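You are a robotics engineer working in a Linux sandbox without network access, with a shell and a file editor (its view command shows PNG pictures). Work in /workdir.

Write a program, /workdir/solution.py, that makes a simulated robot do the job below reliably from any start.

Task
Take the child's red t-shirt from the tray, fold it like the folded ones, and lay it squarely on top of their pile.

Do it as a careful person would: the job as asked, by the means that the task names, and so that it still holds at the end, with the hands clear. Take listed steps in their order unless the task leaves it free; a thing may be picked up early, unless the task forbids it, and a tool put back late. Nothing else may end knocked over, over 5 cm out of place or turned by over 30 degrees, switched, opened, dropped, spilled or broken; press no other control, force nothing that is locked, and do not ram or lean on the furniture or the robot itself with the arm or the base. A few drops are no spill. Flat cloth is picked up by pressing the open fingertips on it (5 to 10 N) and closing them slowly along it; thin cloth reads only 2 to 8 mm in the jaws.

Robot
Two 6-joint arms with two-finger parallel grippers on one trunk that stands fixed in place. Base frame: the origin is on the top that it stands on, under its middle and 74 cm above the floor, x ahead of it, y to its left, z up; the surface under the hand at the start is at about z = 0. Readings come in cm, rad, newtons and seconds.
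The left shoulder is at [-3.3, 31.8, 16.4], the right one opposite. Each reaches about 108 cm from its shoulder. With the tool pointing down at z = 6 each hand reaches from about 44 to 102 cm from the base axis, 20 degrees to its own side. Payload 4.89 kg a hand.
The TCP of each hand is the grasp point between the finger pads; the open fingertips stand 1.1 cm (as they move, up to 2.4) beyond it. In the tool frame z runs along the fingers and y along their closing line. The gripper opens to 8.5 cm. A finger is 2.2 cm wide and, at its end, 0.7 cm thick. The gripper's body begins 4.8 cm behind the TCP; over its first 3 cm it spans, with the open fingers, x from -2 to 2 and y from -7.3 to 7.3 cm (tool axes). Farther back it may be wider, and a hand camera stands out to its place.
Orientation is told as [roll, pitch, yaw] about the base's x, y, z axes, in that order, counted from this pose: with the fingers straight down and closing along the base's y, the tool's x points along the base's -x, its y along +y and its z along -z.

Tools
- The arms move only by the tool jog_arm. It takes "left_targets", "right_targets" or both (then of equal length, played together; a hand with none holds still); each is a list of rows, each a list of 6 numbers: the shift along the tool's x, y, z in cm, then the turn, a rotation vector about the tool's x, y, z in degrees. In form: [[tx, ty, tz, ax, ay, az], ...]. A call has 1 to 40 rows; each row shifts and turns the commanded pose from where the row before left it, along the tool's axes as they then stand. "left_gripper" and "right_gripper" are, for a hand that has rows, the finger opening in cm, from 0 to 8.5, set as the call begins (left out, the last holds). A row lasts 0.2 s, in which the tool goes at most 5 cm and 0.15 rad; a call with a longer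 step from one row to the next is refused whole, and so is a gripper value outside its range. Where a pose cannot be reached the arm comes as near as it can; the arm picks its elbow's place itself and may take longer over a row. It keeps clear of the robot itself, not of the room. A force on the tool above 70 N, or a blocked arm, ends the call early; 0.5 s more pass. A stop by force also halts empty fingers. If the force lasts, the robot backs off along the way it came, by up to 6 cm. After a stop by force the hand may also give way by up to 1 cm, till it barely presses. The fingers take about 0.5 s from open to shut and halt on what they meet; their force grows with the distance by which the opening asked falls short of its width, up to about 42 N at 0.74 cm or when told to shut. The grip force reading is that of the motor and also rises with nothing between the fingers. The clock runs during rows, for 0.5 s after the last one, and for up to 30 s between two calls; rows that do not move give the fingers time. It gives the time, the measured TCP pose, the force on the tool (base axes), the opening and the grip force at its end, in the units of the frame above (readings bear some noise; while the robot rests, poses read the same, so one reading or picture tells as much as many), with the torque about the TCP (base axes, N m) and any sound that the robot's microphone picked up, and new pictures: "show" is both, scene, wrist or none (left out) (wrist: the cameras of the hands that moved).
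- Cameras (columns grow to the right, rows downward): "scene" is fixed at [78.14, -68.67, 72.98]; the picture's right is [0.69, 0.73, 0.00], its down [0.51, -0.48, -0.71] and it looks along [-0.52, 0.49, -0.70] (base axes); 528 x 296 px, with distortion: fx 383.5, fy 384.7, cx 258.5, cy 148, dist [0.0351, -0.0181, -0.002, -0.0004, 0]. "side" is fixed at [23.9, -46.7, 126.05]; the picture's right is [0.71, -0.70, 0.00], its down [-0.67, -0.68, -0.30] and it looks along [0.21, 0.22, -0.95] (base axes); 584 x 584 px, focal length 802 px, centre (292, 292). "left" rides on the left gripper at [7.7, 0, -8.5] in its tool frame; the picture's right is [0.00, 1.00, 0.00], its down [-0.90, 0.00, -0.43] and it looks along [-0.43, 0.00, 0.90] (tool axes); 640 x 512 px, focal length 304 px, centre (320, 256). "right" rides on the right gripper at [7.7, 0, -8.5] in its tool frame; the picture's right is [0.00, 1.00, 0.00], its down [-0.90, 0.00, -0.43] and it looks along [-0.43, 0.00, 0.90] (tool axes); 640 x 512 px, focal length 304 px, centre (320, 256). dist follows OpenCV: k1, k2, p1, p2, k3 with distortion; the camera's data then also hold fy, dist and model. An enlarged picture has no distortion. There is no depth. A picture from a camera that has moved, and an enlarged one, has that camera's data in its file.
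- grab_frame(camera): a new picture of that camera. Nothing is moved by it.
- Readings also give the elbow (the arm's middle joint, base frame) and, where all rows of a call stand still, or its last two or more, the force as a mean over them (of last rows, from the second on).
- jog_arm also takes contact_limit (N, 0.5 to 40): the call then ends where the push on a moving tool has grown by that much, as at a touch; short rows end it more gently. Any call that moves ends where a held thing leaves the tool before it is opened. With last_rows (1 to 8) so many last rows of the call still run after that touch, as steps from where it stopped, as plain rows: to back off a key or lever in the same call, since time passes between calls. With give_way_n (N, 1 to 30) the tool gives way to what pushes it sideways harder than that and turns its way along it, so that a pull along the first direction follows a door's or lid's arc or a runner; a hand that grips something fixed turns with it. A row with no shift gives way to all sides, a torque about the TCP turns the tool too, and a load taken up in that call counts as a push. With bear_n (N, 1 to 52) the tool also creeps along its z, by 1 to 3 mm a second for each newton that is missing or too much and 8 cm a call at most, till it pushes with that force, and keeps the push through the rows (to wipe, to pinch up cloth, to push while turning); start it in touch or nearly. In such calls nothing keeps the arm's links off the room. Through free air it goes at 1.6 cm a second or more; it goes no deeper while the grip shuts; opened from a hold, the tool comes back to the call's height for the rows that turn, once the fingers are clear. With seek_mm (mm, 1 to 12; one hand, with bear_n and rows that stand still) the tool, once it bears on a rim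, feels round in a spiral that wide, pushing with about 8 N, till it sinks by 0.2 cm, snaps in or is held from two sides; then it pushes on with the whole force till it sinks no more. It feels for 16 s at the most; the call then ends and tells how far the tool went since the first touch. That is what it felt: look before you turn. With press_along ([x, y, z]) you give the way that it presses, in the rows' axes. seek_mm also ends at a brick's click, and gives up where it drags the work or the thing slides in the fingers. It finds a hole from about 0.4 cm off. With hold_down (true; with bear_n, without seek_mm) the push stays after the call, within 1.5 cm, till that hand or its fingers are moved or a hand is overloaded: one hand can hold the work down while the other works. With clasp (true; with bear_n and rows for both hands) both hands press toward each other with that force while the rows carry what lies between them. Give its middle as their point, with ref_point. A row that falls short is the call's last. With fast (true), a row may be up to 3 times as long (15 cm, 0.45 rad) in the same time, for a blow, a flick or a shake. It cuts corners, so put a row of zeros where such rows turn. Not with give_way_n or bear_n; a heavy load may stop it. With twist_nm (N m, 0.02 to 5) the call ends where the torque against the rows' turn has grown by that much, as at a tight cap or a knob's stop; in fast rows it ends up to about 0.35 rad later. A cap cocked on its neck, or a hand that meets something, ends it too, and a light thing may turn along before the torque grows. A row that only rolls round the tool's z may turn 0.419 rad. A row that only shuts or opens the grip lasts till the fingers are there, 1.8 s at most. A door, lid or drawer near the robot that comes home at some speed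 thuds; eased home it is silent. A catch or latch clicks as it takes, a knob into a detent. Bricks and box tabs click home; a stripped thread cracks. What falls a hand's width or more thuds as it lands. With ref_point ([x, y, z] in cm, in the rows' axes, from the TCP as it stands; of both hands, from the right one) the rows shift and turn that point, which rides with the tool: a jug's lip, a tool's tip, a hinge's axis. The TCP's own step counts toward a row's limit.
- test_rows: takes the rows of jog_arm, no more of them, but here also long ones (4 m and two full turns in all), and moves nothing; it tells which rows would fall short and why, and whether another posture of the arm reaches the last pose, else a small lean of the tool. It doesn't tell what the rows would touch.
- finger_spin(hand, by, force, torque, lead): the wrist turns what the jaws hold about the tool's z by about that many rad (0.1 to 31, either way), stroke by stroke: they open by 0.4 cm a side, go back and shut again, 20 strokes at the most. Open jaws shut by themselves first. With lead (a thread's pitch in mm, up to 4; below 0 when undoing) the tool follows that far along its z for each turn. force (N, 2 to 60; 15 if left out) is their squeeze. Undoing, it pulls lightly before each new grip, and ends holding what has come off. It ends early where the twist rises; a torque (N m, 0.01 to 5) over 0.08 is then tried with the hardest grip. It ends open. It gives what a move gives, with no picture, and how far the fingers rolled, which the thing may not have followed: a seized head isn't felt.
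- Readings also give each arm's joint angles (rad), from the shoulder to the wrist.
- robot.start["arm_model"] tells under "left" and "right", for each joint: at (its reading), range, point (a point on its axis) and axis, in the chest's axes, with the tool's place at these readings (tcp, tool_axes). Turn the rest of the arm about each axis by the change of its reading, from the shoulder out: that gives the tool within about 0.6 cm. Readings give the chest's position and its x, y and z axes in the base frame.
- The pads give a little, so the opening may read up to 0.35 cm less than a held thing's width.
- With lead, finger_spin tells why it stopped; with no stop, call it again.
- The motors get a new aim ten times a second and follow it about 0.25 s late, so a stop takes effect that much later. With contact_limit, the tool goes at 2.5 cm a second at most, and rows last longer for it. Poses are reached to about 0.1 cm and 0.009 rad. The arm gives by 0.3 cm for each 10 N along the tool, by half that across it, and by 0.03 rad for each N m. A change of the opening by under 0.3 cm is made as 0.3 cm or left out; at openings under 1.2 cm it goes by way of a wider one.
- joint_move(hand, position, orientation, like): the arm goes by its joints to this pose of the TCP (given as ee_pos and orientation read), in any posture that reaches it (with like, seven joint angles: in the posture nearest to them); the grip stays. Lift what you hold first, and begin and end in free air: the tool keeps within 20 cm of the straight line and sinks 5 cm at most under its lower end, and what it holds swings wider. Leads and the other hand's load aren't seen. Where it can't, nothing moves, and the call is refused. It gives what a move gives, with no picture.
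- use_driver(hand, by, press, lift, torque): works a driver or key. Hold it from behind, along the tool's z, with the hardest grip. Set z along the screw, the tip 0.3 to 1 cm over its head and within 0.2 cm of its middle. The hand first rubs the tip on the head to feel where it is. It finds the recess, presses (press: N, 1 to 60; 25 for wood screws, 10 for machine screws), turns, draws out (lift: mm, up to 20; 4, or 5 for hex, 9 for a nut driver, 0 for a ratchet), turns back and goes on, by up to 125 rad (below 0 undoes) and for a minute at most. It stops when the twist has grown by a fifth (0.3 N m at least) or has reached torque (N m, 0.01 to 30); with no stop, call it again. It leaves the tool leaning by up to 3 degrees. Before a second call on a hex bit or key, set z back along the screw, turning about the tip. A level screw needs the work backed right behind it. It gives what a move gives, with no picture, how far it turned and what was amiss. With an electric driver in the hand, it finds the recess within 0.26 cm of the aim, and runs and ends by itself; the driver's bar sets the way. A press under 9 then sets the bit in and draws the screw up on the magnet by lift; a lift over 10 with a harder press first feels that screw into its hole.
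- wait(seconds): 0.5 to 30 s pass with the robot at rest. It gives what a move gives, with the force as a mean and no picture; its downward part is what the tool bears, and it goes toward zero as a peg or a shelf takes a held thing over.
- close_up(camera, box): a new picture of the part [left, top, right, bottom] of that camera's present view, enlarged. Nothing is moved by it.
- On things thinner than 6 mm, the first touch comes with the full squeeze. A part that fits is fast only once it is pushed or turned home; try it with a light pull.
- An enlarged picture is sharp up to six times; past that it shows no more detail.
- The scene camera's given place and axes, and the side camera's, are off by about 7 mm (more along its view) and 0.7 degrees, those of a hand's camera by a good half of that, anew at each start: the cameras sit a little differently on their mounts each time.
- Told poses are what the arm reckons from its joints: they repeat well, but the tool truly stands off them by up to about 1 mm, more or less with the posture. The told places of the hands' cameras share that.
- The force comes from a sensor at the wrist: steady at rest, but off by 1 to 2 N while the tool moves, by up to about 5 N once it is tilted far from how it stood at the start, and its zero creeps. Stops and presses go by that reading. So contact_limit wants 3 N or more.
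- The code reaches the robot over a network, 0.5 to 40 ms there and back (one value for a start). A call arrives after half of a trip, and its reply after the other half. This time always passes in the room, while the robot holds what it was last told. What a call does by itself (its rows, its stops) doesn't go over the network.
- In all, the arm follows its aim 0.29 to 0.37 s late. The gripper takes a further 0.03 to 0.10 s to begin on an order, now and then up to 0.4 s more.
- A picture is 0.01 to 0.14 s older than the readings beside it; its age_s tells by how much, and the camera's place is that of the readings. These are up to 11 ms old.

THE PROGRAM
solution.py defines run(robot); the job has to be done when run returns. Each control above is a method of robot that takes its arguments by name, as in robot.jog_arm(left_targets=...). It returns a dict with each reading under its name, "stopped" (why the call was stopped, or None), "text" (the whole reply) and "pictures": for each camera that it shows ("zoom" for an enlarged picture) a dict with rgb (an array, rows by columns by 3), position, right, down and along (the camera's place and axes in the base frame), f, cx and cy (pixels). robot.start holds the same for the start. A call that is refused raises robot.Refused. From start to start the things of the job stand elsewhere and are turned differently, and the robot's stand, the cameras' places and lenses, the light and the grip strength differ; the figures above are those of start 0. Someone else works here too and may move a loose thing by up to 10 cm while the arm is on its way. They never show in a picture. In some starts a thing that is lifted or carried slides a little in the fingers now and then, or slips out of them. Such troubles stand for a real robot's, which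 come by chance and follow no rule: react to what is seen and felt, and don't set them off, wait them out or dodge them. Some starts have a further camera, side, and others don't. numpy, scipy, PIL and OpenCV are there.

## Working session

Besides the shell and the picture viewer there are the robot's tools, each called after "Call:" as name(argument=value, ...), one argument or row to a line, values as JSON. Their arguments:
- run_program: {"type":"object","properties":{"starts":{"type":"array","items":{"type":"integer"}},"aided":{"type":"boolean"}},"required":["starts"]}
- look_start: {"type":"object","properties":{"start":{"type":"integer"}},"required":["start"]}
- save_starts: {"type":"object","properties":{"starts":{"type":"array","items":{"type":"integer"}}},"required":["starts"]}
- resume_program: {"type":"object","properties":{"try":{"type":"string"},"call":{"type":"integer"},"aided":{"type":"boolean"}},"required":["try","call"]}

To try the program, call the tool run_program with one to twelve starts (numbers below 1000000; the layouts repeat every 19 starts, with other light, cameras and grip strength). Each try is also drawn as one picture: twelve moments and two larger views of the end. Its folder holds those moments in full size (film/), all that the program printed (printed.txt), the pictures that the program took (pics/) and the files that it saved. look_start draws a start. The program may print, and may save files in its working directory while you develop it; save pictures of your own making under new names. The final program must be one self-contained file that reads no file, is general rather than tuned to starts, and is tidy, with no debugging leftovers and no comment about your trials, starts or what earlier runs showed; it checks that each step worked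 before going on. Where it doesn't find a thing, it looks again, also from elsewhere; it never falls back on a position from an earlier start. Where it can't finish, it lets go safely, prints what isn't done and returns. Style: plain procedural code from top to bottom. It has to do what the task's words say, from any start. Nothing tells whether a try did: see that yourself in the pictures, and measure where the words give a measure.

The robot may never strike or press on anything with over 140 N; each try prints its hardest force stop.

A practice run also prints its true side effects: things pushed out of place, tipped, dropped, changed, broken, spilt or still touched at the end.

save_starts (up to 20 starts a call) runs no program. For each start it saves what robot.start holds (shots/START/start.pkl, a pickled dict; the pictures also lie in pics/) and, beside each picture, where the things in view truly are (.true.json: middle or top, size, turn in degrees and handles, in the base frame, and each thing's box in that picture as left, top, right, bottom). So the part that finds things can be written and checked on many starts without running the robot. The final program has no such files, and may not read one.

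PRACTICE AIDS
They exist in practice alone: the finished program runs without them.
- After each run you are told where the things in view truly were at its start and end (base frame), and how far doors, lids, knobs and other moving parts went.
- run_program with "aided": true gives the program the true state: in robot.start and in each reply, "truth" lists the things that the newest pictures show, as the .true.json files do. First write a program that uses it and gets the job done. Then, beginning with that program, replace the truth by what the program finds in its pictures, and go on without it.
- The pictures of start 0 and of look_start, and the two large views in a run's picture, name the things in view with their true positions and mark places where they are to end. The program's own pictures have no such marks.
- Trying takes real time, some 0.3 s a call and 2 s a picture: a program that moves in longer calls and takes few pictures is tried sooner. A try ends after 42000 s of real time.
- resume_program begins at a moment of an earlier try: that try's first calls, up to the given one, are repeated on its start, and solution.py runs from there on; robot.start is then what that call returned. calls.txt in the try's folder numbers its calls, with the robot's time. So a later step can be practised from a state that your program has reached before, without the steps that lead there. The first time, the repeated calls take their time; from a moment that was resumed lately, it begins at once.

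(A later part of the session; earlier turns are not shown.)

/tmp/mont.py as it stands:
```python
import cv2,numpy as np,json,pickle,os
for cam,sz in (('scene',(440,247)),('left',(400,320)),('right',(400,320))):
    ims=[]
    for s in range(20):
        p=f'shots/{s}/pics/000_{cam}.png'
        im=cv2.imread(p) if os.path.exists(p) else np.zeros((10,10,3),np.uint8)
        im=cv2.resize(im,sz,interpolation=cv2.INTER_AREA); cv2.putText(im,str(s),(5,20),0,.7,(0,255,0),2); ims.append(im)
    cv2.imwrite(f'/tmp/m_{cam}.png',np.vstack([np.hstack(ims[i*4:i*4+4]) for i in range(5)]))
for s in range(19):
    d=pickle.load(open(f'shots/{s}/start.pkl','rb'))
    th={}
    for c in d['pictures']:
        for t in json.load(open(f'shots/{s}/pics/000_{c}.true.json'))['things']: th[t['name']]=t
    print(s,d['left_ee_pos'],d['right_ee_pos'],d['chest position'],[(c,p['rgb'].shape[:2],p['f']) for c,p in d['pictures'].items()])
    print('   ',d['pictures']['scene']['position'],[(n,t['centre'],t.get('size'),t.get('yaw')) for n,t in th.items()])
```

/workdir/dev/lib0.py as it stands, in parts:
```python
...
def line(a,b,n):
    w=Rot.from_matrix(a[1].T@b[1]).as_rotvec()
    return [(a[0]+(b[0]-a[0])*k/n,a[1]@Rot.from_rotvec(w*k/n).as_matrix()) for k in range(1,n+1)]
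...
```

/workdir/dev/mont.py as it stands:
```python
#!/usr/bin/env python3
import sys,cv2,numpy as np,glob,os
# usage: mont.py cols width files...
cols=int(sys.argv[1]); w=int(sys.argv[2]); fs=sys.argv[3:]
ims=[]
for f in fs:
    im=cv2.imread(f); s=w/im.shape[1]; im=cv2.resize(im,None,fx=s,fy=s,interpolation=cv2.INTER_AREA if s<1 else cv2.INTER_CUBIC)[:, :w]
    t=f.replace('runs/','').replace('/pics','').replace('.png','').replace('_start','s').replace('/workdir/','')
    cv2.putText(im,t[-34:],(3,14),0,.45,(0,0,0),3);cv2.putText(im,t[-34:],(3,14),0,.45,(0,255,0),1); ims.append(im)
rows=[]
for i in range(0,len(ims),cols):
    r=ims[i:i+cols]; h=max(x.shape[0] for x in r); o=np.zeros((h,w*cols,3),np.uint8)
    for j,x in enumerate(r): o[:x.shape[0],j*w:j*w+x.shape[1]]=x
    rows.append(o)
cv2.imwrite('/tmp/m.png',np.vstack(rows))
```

Call:
run_program(
  starts=[9,28,47,66,85,2],
  aided=true,
)

```text
start 9: the program ran to its end; ended at 38 s after 29 calls; force stops 0; side effects: none; picture: runs/006_start9/film.png
truly, at the start (base frame, cm): small red t-shirt middle [50.2, -37.6, 3.9], its own corners (two of the hem, then the upper outer ends) [[54.7, -36.5, 0.7], [50.5, -36.3, 0.5], [44.7, -31.0, 0.5], [53.4, -47.5, 0.5]], the middle of its top edge [45.0, -39.7, 1.1], 20% lying open; wash tray middle [49.9, -38.3, 1.6], turned 97.0 degrees
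truly, at the end (base frame, cm): small red t-shirt middle [27.2, 6.1, 0.7], its own corners (two of the hem, then the upper outer ends) [[40.9, -16.5, 0.5], [50.5, 13.6, 0.9], [26.3, 30.1, 0.1], [11.2, -8.9, 0.3]], the middle of its top edge [14.2, 10.8, 0.2], 78% lying open; wash tray middle [49.8, -38.3, 1.6], turned 97.0 degrees
6 ('r', [56.18, -45.74, 2.9], 4.05, 0.6, [-1.6, 0.7, 9.3]) 43
9.6 ('r', [56.16, -45.73, 3.09], 0.37, 40.7, [0.7, -0.2, 4.9]) 89
13.1 ('l', [41.89, -32.68, 3.34], 4.08, 0.5, [0.4, -0.5, 1.0]) 160
14.6 ('l', [41.92, -32.7, 3.03], 4.08, 0.0, [-0.3, 0.5, 3.5]) 195
15.9 ('l', [41.95, -32.77, 3.19], 0.24, 41.1, [0.6, 0.5, 5.8]) 230
18.8 ('l', [42.04, -15.01, 29.7], 0.2, 41.2, [0.0, -0.7, -0.8]) ('r', [48.08, -41.98, 29.86], 0.37, 40.7, [0.0, -0.2, -0.5]) 296
  keys [[48.5, -35.6, 0.6], [44.8, -29.5, 0.6], [42.3, -12.6, 25.0], [47.2, -42.7, 26.0]] [36.5, -28.9, 13.7] 0.24
22.5 ('l', [58.15, 16.97, 52.03], 0.2, 41.5, [0.2, -0.4, -0.5]) ('r', [58.12, -16.96, 51.94], 0.37, 41.1, [0.0, 0.2, -0.1]) 350
  keys [[56.8, -15.8, 18.7], [59.7, 12.7, 16.7], [58.4, 19.3, 47.3], [57.5, -17.7, 47.8]] [50.9, 1.8, 37.5] 0.22
24.0 ('l', [58.01, 19.96, 52.05], 0.2, 40.2, [0.3, -0.7, -0.8]) ('r', [57.95, -20.02, 52.01], 0.37, 40.1, [0.1, 0.3, -0.4]) 364
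  keys [[56.6, -15.5, 19.3], [58.6, 12.6, 17.6], [58.3, 22.1, 47.2], [57.5, -20.7, 47.8]] [52.4, 1.5, 39.6] 0.2
25.3 ('l', [57.97, 21.98, 51.99], 0.2, 40.9, [0.1, -2.0, 0.0]) ('r', [58.03, -22.0, 52.01], 0.37, 40.7, [0.2, 1.8, -0.4]) 375
  keys [[57.6, -15.3, 20.5], [58.8, 12.3, 19.1], [58.5, 23.9, 47.0], [57.4, -22.7, 47.9]] [53.9, 1.4, 41.5] 0.19
26.6 ('l', [58.01, 23.87, 52.03], 0.2, 40.8, [0.0, -6.6, -0.8]) ('r', [57.98, -23.87, 52.07], 0.37, 40.7, [0.4, 6.5, -0.3]) 389
  keys [[58.0, -14.8, 22.2], [59.2, 12.0, 21.4], [57.8, 25.1, 47.0], [56.9, -24.6, 48.4]] [52.9, 1.4, 45.5] 0.21
short left 1.3 ["left hand out of reach, approached as far as the arm can: row 23 (row 23: the arm would meet the robot's body; short by 1.2 cm and 0.0 rad)", "right hand out of reach, approached as far as the arm can: row 23 (row 23: the arm would meet the robot's body; short by 1.4 cm and 0.0 rad)"]
short right 1.4 ["left hand out of reach, approached as far as the arm can: row 23 (row 23: the arm would meet the robot's body; short by 1.2 cm and 0.0 rad)", "right hand out of reach, approached as far as the arm can: row 23 (row 23: the arm would meet the robot's body; short by 1.4 cm and 0.0 rad)"]
31.9 ('l', [21.07, 24.07, 4.72], 0.2, 40.8, [0.5, -8.3, -0.1]) ('r', [20.91, -24.22, 5.08], 0.37, 40.7, [0.3, 7.1, -1.0]) 450
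  keys [[46.1, -16.6, 0.6], [47.4, 13.5, 1.1], [22.9, 24.9, 0.1], [20.1, -24.8, 1.0]] [16.0, 1.4, 0.3] 0.74
36.8 470
  keys [[40.9, -16.5, 0.5], [50.5, 13.6, 0.9], [26.3, 30.1, 0.1], [11.2, -8.9, 0.3]] [14.2, 10.8, 0.2] 0.78
38.3 472

start 28: the program ran to its end; ended at 32 s after 18 calls; force stops 0; side effects: none; picture: runs/006_start28/film.png
truly, at the start (base frame, cm): small red t-shirt middle [50.1, -37.6, 3.9], its own corners (two of the hem, then the upper outer ends) [[54.7, -36.5, 0.7], [50.5, -36.3, 0.5], [44.7, -31.0, 0.5], [53.4, -47.5, 0.5]], the middle of its top edge [45.0, -39.7, 1.1], 20% lying open; folded t-shirt middle [51.5, 35.0, 3.9], turned 93.0 degrees; wash tray middle [49.8, -38.3, 1.6], turned 97.0 degrees
truly, at the end (base frame, cm): small red t-shirt middle [39.5, -1.9, 1.8], its own corners (two of the hem, then the upper outer ends) [[42.4, -7.8, 1.8], [58.6, 3.1, 0.2], [52.6, -4.6, 1.0], [22.0, -3.5, 0.6]], the middle of its top edge [39.7, -6.2, 1.7], 35% lying open; folded t-shirt middle [51.5, 35.0, 3.9], turned 93.0 degrees; folded t-shirt middle [51.4, 35.7, 1.8], turned 91.0 degrees; linen board middle [51.6, 35.5, 0.4], turned 92.0 degrees
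0.0 0
7.0 ('r', [56.15, -45.85, 3.31], 3.97, 0.1, [0.4, -0.6, 0.8]) 15
8.4 ('r', [56.13, -45.86, 2.9], 4.0, 0.6, [-0.1, 0.3, 4.2]) 42
10.6 ('r', [56.18, -45.8, 3.06], 0.41, 26.6, [0.2, -1.5, 5.6]) 97
15.0 ('r', [42.31, -21.88, 62.84], 0.35, 26.5, [0.5, -0.5, -0.5]) 177
  keys [[38.4, -24.5, 30.0], [40.1, -16.4, 15.4], [36.6, -22.4, 17.0], [42.4, -22.1, 58.5]] [41.0, -23.2, 38.2] 0.14
17.2 ('r', [42.39, -21.93, 62.87], 0.35, 26.9, [0.1, -0.5, -0.8]) 214
  keys [[37.7, -25.7, 30.2], [42.9, -19.8, 14.7], [37.4, -24.5, 16.8], [42.5, -22.1, 58.6]] [40.8, -24.6, 38.2] 0.13
22.2 ('r', [21.86, -1.99, 3.99], 0.35, 27.0, [0.6, -0.2, 0.7]) 309
  keys [[42.3, -7.8, 1.8], [58.6, 3.0, 0.2], [52.6, -4.5, 1.1], [22.6, -2.7, 0.8]] [39.5, -6.3, 1.7] 0.35
26.1 339
  keys [[42.4, -7.8, 1.8], [58.6, 3.1, 0.2], [52.6, -4.6, 1.0], [22.0, -3.5, 0.6]] [39.7, -6.2, 1.7] 0.35
27.6 341
29.1 342
30.6 344
32.1 345

start 47: the program ran to its end; ended at 31 s after 17 calls; force stops 0; side effects: none; picture: runs/006_start47/film.png
truly, at the start (base frame, cm): small red t-shirt middle [50.2, -37.6, 3.9], its own corners (two of the hem, then the upper outer ends) [[54.7, -36.5, 0.7], [50.5, -36.3, 0.5], [44.7, -31.0, 0.5], [53.4, -47.5, 0.5]], the middle of its top edge [45.0, -39.7, 1.1], 20% lying open; wash tray middle [49.9, -38.3, 1.6], turned 97.0 degrees
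truly, at the end (base frame, cm): small red t-shirt middle [29.2, -2.1, 2.2], its own corners (two of the hem, then the upper outer ends) [[36.8, 0.9, 0.2], [32.9, -1.3, 0.1], [34.1, 4.0, 0.1], [43.7, -7.8, 0.5]], the middle of its top edge [32.1, -5.3, 0.2], 24% lying open; folded t-shirt middle [51.5, 35.0, 3.9], turned 93.0 degrees; folded t-shirt middle [51.4, 35.7, 1.8], turned 91.0 degrees; linen board middle [51.6, 35.5, 0.4], turned 92.0 degrees
0.0 0
8.6 ('r', [51.11, -36.99, 8.99], 0.48, 30.2, [0.3, 0.3, 1.1]) 71
12.5 ('r', [41.95, -22.08, 63.07], 0.48, 31.3, [-0.3, -0.6, -0.7]) 143
  keys [[42.7, -20.8, 43.2], [39.4, -21.4, 42.7], [39.6, -16.5, 38.1], [45.7, -27.3, 33.7]] [36.7, -25.2, 40.6] 0.14
14.8 ('r', [41.99, -22.09, 63.08], 0.48, 31.0, [0.5, -0.2, -1.0]) 181
  keys [[43.4, -20.5, 39.6], [39.4, -21.5, 42.4], [39.4, -16.2, 37.8], [45.9, -26.4, 33.4]] [37.5, -25.7, 40.3] 0.13
19.9 ('r', [21.88, -2.11, 4.08], 0.48, 30.9, [1.6, -1.0, 4.8]) 282
  keys [[36.8, 0.6, 0.2], [33.0, -1.3, 0.2], [34.0, 3.9, 0.1], [43.7, -7.8, 0.7]] [32.2, -5.4, 0.2] 0.23
24.4 343
  keys [[36.8, 0.9, 0.2], [32.9, -1.3, 0.1], [34.1, 4.0, 0.1], [43.7, -7.8, 0.5]] [32.1, -5.3, 0.2] 0.24
26.0 345
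27.5 347
29.1 348
30.6 350

start 66: the program ran to its end; ended at 31 s after 18 calls; force stops 0; side effects: none; picture: runs/006_start66/film.png
truly, at the start (base frame, cm): small red t-shirt middle [50.1, -37.6, 3.9], its own corners (two of the hem, then the upper outer ends) [[54.7, -36.5, 0.7], [50.5, -36.3, 0.5], [44.7, -31.0, 0.5], [53.4, -47.5, 0.5]], the middle of its top edge [45.0, -39.7, 1.1], 20% lying open; wash tray middle [49.8, -38.3, 1.6], turned 97.0 degrees; folded t-shirt middle [51.5, 35.0, 3.9], turned 93.0 degrees
truly, at the end (base frame, cm): small red t-shirt middle [43.8, -3.3, 1.6], its own corners (two of the hem, then the upper outer ends) [[61.1, 3.7, 0.2], [43.5, 1.7, 0.2], [24.7, -0.6, 1.5], [56.2, -5.7, 0.1]], the middle of its top edge [36.5, -3.9, 0.9], 37% lying open; folded t-shirt middle [51.5, 35.0, 3.9], turned 93.0 degrees; folded t-shirt middle [51.4, 35.7, 1.8], turned 91.0 degrees; linen board middle [51.6, 35.5, 0.4], turned 92.0 degrees
0.0 0
6.4 ('r', [41.8, -32.71, 3.23], 4.05, 0.1, [0.1, 0.3, 0.9]) 16
7.9 ('r', [41.79, -32.72, 2.92], 4.05, 0.2, [-0.2, 0.1, 3.0]) 45
9.0 ('r', [41.81, -32.71, 3.04], 0.32, 31.3, [-0.6, 0.2, 7.7]) 70
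13.1 ('r', [42.42, -21.99, 62.77], 0.32, 31.2, [0.1, -0.1, -0.2]) 139
  keys [[45.8, -19.3, 14.8], [40.1, -15.9, 30.6], [44.4, -21.0, 60.3], [42.0, -27.4, 18.1]] [38.2, -18.0, 40.8] 0.11
15.5 ('r', [42.45, -21.95, 62.8], 0.32, 30.6, [0.3, -0.1, -0.6]) 179
  keys [[44.9, -20.0, 14.6], [40.7, -15.9, 30.5], [44.4, -21.0, 60.3], [40.5, -27.4, 18.2]] [38.1, -17.7, 40.7] 0.11
20.6 ('r', [22.05, -1.94, 4.0], 0.32, 30.5, [0.0, -0.1, 0.1]) 268
  keys [[61.1, 3.7, 0.2], [43.5, 1.7, 0.2], [24.5, -0.9, 1.5], [56.2, -5.7, 0.1]] [36.5, -3.9, 0.9] 0.37
24.7 285
  keys [[61.1, 3.7, 0.2], [43.5, 1.7, 0.2], [24.7, -0.6, 1.5], [56.2, -5.7, 0.1]] [36.5, -3.9, 0.9] 0.37
26.2 288
27.7 290
29.2 291
30.8 292

start 85: the program ran to its end; ended at 31 s after 18 calls; force stops 0; side effects: none; picture: runs/006_start85/film.png
truly, at the start (base frame, cm): small red t-shirt middle [50.1, -37.6, 3.9], its own corners (two of the hem, then the upper outer ends) [[54.7, -36.5, 0.7], [50.5, -36.3, 0.5], [44.7, -31.0, 0.5], [53.4, -47.5, 0.5]], the middle of its top edge [45.0, -39.7, 1.1], 20% lying open; wash tray middle [49.8, -38.3, 1.6], turned 97.0 degrees
truly, at the end (base frame, cm): small red t-shirt middle [39.1, -1.1, 2.1], its own corners (two of the hem, then the upper outer ends) [[49.7, -6.7, 0.2], [50.2, -1.9, 0.1], [38.4, 0.4, 0.1], [33.2, -5.5, 0.1]], the middle of its top edge [25.2, 0.0, 0.2], 31% lying open; folded t-shirt middle [51.5, 35.0, 3.9], turned 93.0 degrees; folded t-shirt middle [51.4, 35.7, 1.8], turned 91.0 degrees; linen board middle [51.6, 35.5, 0.4], turned 92.0 degrees
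0.0 0
6.3 ('r', [43.05, -43.81, 3.35], 4.0, 0.0, [0.3, -0.4, 0.8]) 20
7.8 ('r', [43.09, -43.83, 2.98], 4.0, 0.6, [-0.5, -0.4, 3.5]) 51
8.9 ('r', [43.15, -43.9, 3.11], 0.48, 43.6, [0.3, -1.3, 7.5]) 78
13.4 ('r', [42.23, -22.09, 62.75], 0.48, 43.7, [-0.8, -0.3, -1.1]) 167
  keys [[47.3, -23.1, 26.3], [46.5, -17.0, 23.9], [40.0, -19.8, 36.2], [39.8, -25.8, 46.5]] [43.5, -21.8, 59.8] 0.12
15.7 ('r', [42.28, -22.08, 62.79], 0.48, 43.6, [-0.4, 0.3, -1.1]) 209
  keys [[47.1, -25.5, 26.1], [47.2, -19.0, 23.5], [39.4, -20.6, 36.2], [39.4, -25.8, 46.7]] [43.6, -21.7, 59.8] 0.12
20.8 ('r', [22.05, -1.76, 4.01], 0.48, 43.8, [0.2, -0.4, 0.4]) 309
  keys [[49.7, -6.7, 0.2], [50.2, -1.9, 0.2], [38.4, 0.4, 0.1], [33.2, -5.5, 0.1]] [24.8, -0.8, 0.8] 0.31
24.8 329
  keys [[49.7, -6.7, 0.2], [50.2, -1.9, 0.1], [38.4, 0.4, 0.1], [33.2, -5.5, 0.1]] [25.2, 0.0, 0.2] 0.31
26.3 332
27.8 333
29.3 334
30.8 336

start 2: the program ran to its end; ended at 12 s after 38 calls; force stops 0; side effects: none; picture: runs/006_start2/film.png
truly, at the start (base frame, cm): small red t-shirt middle [35.9, -2.0, 3.9], its own corners (two of the hem, then the upper outer ends) [[39.2, 1.2, 0.7], [35.5, -0.7, 0.5], [27.9, 1.0, 0.5], [43.6, -9.0, 0.5]], the middle of its top edge [32.4, -6.4, 1.1], 21% lying open; wash tray middle [36.0, -2.8, 1.6], turned 127.0 degrees
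truly, at the end (base frame, cm): small red t-shirt middle [35.9, -2.0, 3.9], its own corners (two of the hem, then the upper outer ends) [[39.2, 1.2, 0.7], [35.5, -0.7, 0.5], [27.9, 1.0, 0.5], [43.6, -9.0, 0.5]], the middle of its top edge [32.4, -6.4, 1.1], 21% lying open
w 3 (row 3: the arm would meet the robot's body; short by 6.3 cm and 0.052 rad; no clear posture reaches the last pose from here)
30 right hand would fall short: row 3 (row 3: the arm would meet the robot's body; short by 3.8 cm and 0.035 rad; no clear posture reaches the last pose from here)
40 right hand would fall short: row 3 (row 3: the arm would meet the robot's body; short by 1.4 cm and 0.017 rad; no clear posture reaches the last pose from here; it does with the tool turned by [0.0, 0.262, 0.0] rad about the base axes)
50 every row is in reach
60 every row is in reach
66 every row is in reach
15 24 every row is in reach
15 28 every row is in reach
15 32 every row is in reach
15 36 right hand would fall short: row 10, 11, 12 (row 10: the arm would meet the robot's body; short by 0.8 cm and 0.017 rad; another posture of the arm reaches the last pose)
15 40 right hand would fall short: row 9, 10, 11, 12, 13, 14, 15 (row 9: the arm would meet the robot's body; short by 1.2 cm and 0.035 rad; another posture of the arm reaches 
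30 24 every row is in reach
30 28 every row is in reach
30 32 every row is in reach
30 36 every row is in reach
30 40 right hand would fall short: row 10, 11, 12, 13, 14, 15 (row 10: the arm would meet the robot's body; short by 3.8 cm and 0.087 rad; another posture of the arm reaches th
45 24 every row is in reach
45 28 every row is in reach
45 32 every row is in reach
45 36 every row is in reach
45 40 right hand would fall short: row 11, 12, 13, 14, 15 (row 11: the arm would meet the robot's body; short by 2.3 cm and 0.052 rad; another posture of the arm reaches the la
60 24 every row is in reach
60 28 every row is in reach
60 32 every row is in reach
60 36 right hand would fall short: row 11, 12, 13, 14, 15 (row 11: the arm would meet the robot's body; short by 1.8 cm and 0.052 rad; another posture of the arm reaches the la
60 40 right hand would fall short: row 11, 12, 13, 14, 15 (row 11: the arm would meet the robot's body; short by 4.2 cm and 0.105 rad; another posture of the arm reaches the la
68 24 every row is in reach
68 28 every row is in reach
68 32 every row is in reach
68 36 right hand would fall short: row 11, 12, 13, 14, 15 (row 11: the arm would meet the robot's body; short by 1.6 cm and 0.035 rad; another posture of the arm reaches the la
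68 40 right hand would fall short: row 11, 12, 13, 14, 15 (row 11: the arm would meet the robot's body; short by 3.9 cm and 0.105 rad; another posture of the arm reaches the la
```

```bash
cd /workdir; dev/mont.py 4 470 $(ls runs/006_start9/pics/*.png | grep -v 000_) $(ls runs/006_start2/pics/*.png | grep -v 000_); cp /tmp/m.png /tmp/m1.png;  dev/mont.py 4 440 $(ls runs/006_start{28,47,66,85}/pics/*.png | grep -v 000_)
```

```text
(no output)
```

View /tmp/m1.png

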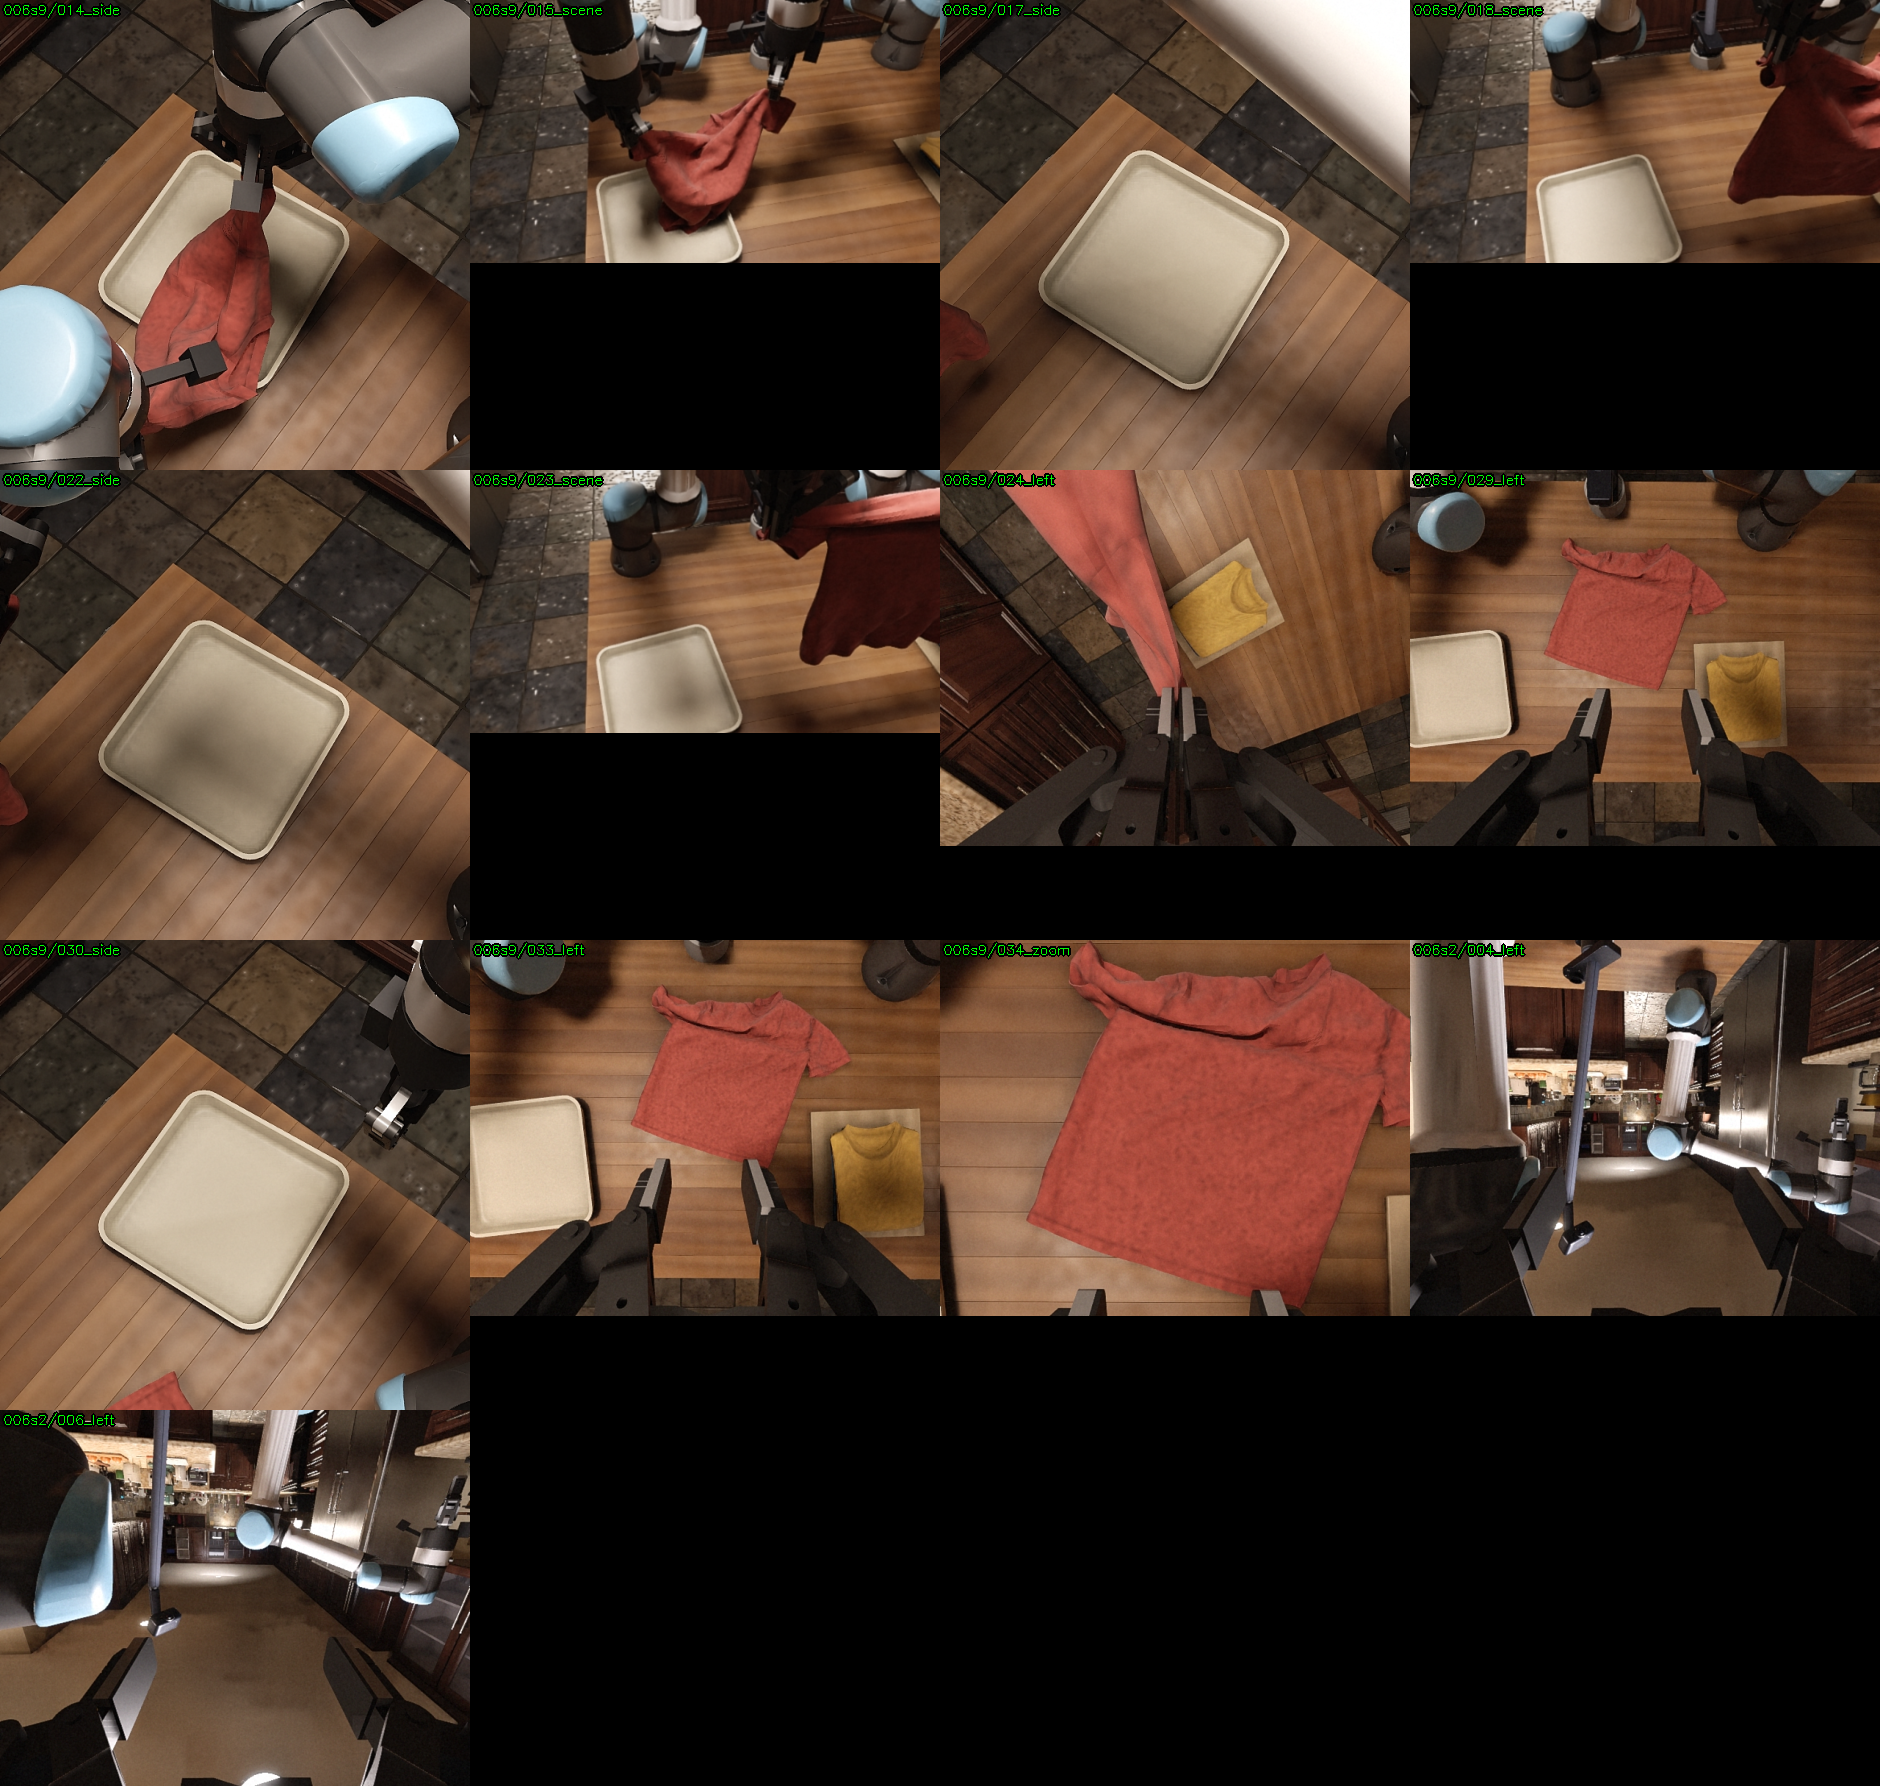

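View /tmp/m.png

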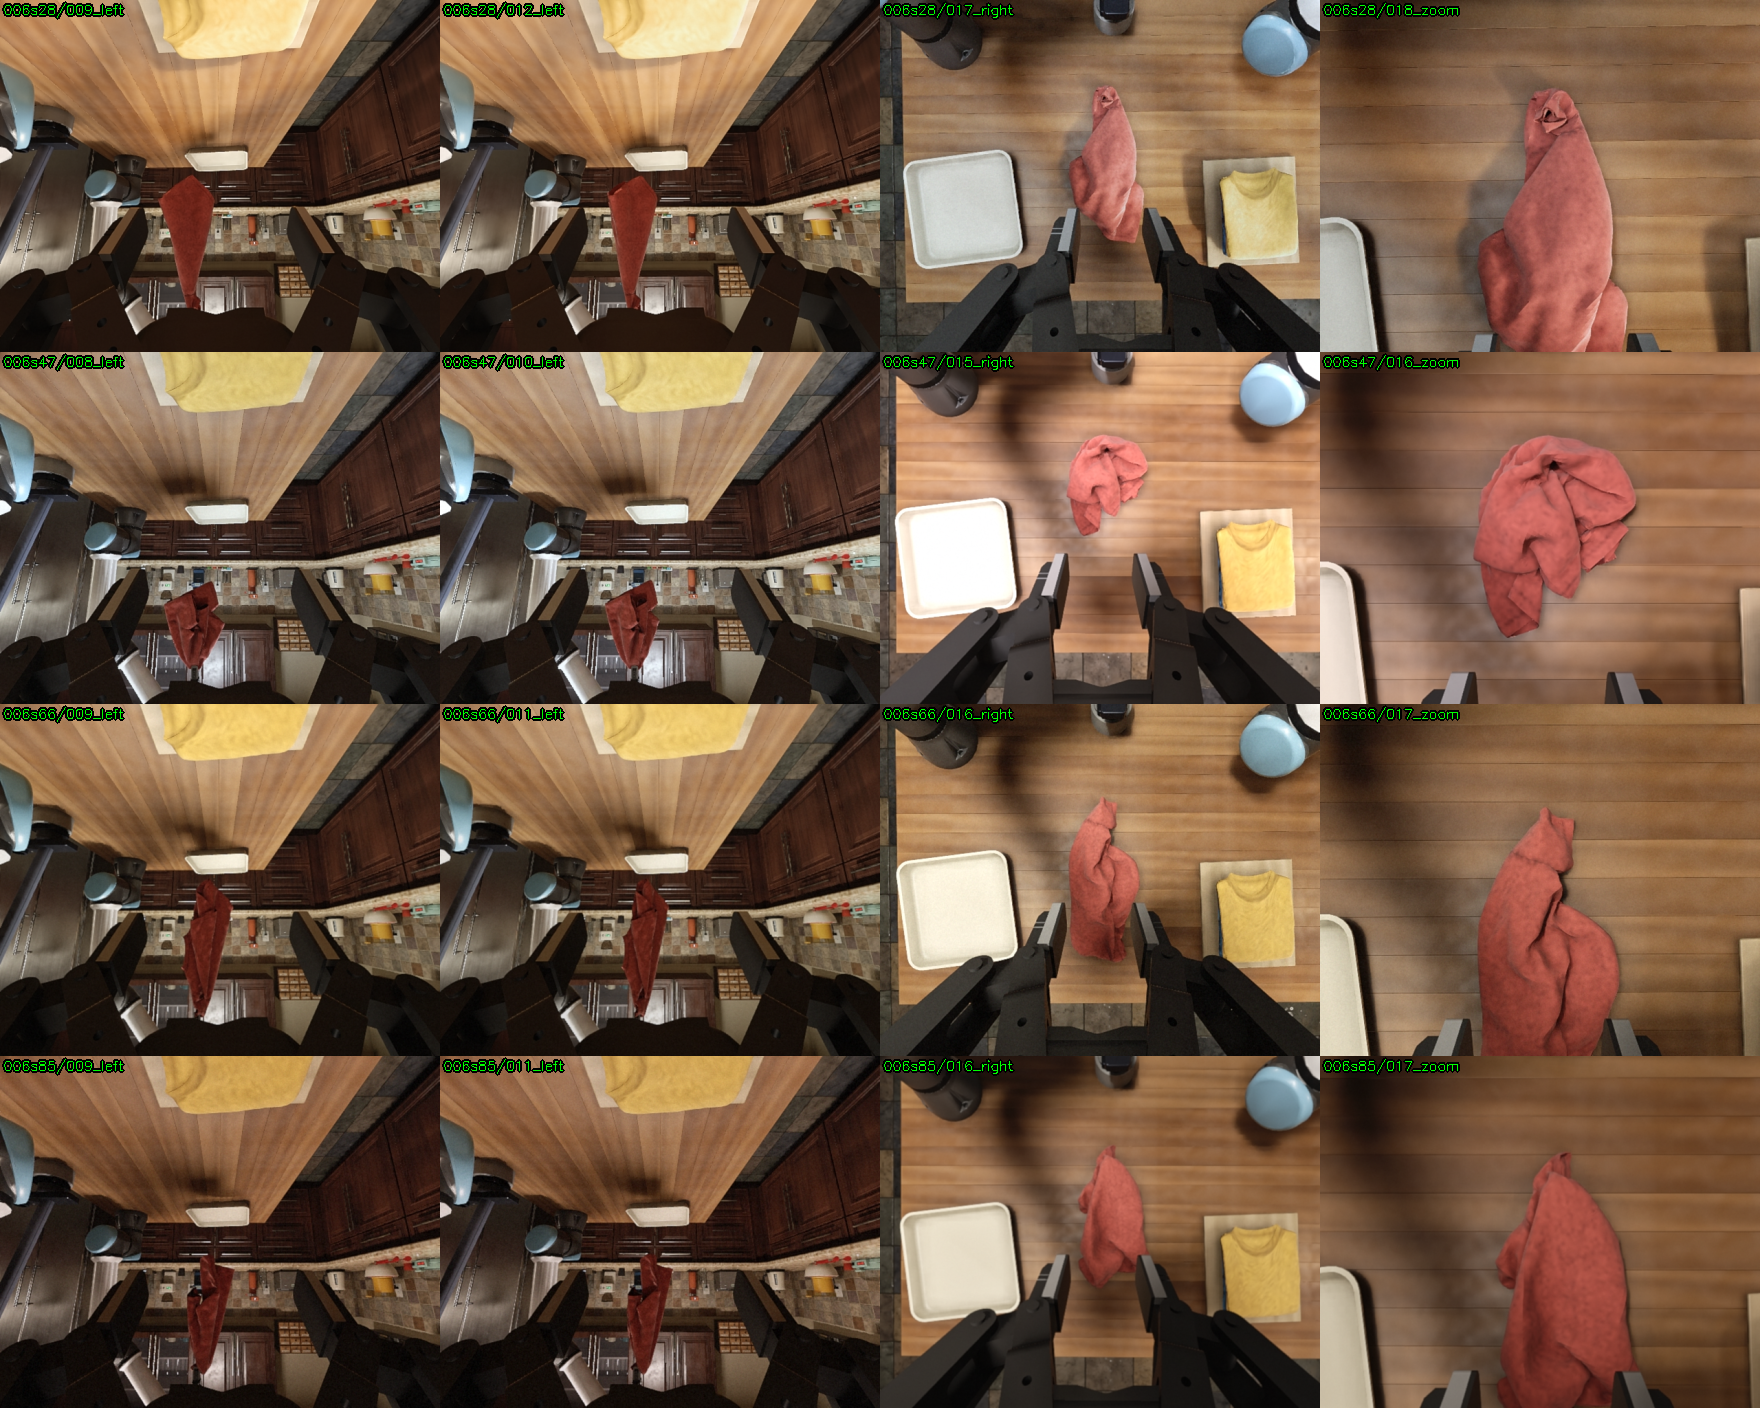

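```bash
cd /workdir
cat > /tmp/o.py <<'E'
import cv2,numpy as np,json
def proj(p,P):
    d=P-np.array(p['position']); x=d@p['right'];y=d@p['down'];z=d@p['along']
    return x/z*p['f']+p['cx'], y/z*p.get('fy',p['f'])+p['cy']
f='runs/006_start9/pics/033_left.png'; p=json.load(open(f[:-3]+'json'))
a=np.arctan2(9.6,30.1); N=900; s=1/16
ev=np.array([np.cos(a),-np.sin(a),0]); eu=np.array([np.sin(a),np.cos(a),0])
o=np.array([45.7,-1.45,.3])-ev*45
P=o+ev*(np.arange(800)*s)[:,None,None]+eu*((np.arange(N)-N/2)*s)[None,:,None]
u,v=proj(p,P); im=cv2.remap(cv2.imread(f),u.astype('f4'),v.astype('f4'),2)
for k in range(0,N,80): cv2.line(im,(k+50,0),(k+50,800),(255,255,255),1);cv2.line(im,(0,k),(N,k),(255,255,255),1)
z=cv2.imread('runs/006_start9/pics/034_zoom.png')[:200,300:]; z=cv2.resize(z,None,fx=2.5,fy=2.5,interpolation=2)
m=cv2.imread('runs/006_start2/pics/004_left.png')
out=np.zeros((1012,1750,3),np.uint8); out[:800,:900]=im; out[:500,900:]=z; out[500:,900:1540]=m
cv2.imwrite('/tmp/m.png',out)
E
python3 /tmp/o.py; head -3 runs/006_start2/printed.txt
```

```text
0.0 0
short left 5.0 ['left hand out of reach, approached as far as the arm can: row 3 (row 3: joint 6 at its end (1 is at the shoulder); short by 1.2 cm and 0.07 rad)']
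10 right hand would fall short: row 3 (row 3: the arm would meet the robot's body; short by 8.6 cm and 0.07 rad; no clear posture reaches the last pose from here)
```

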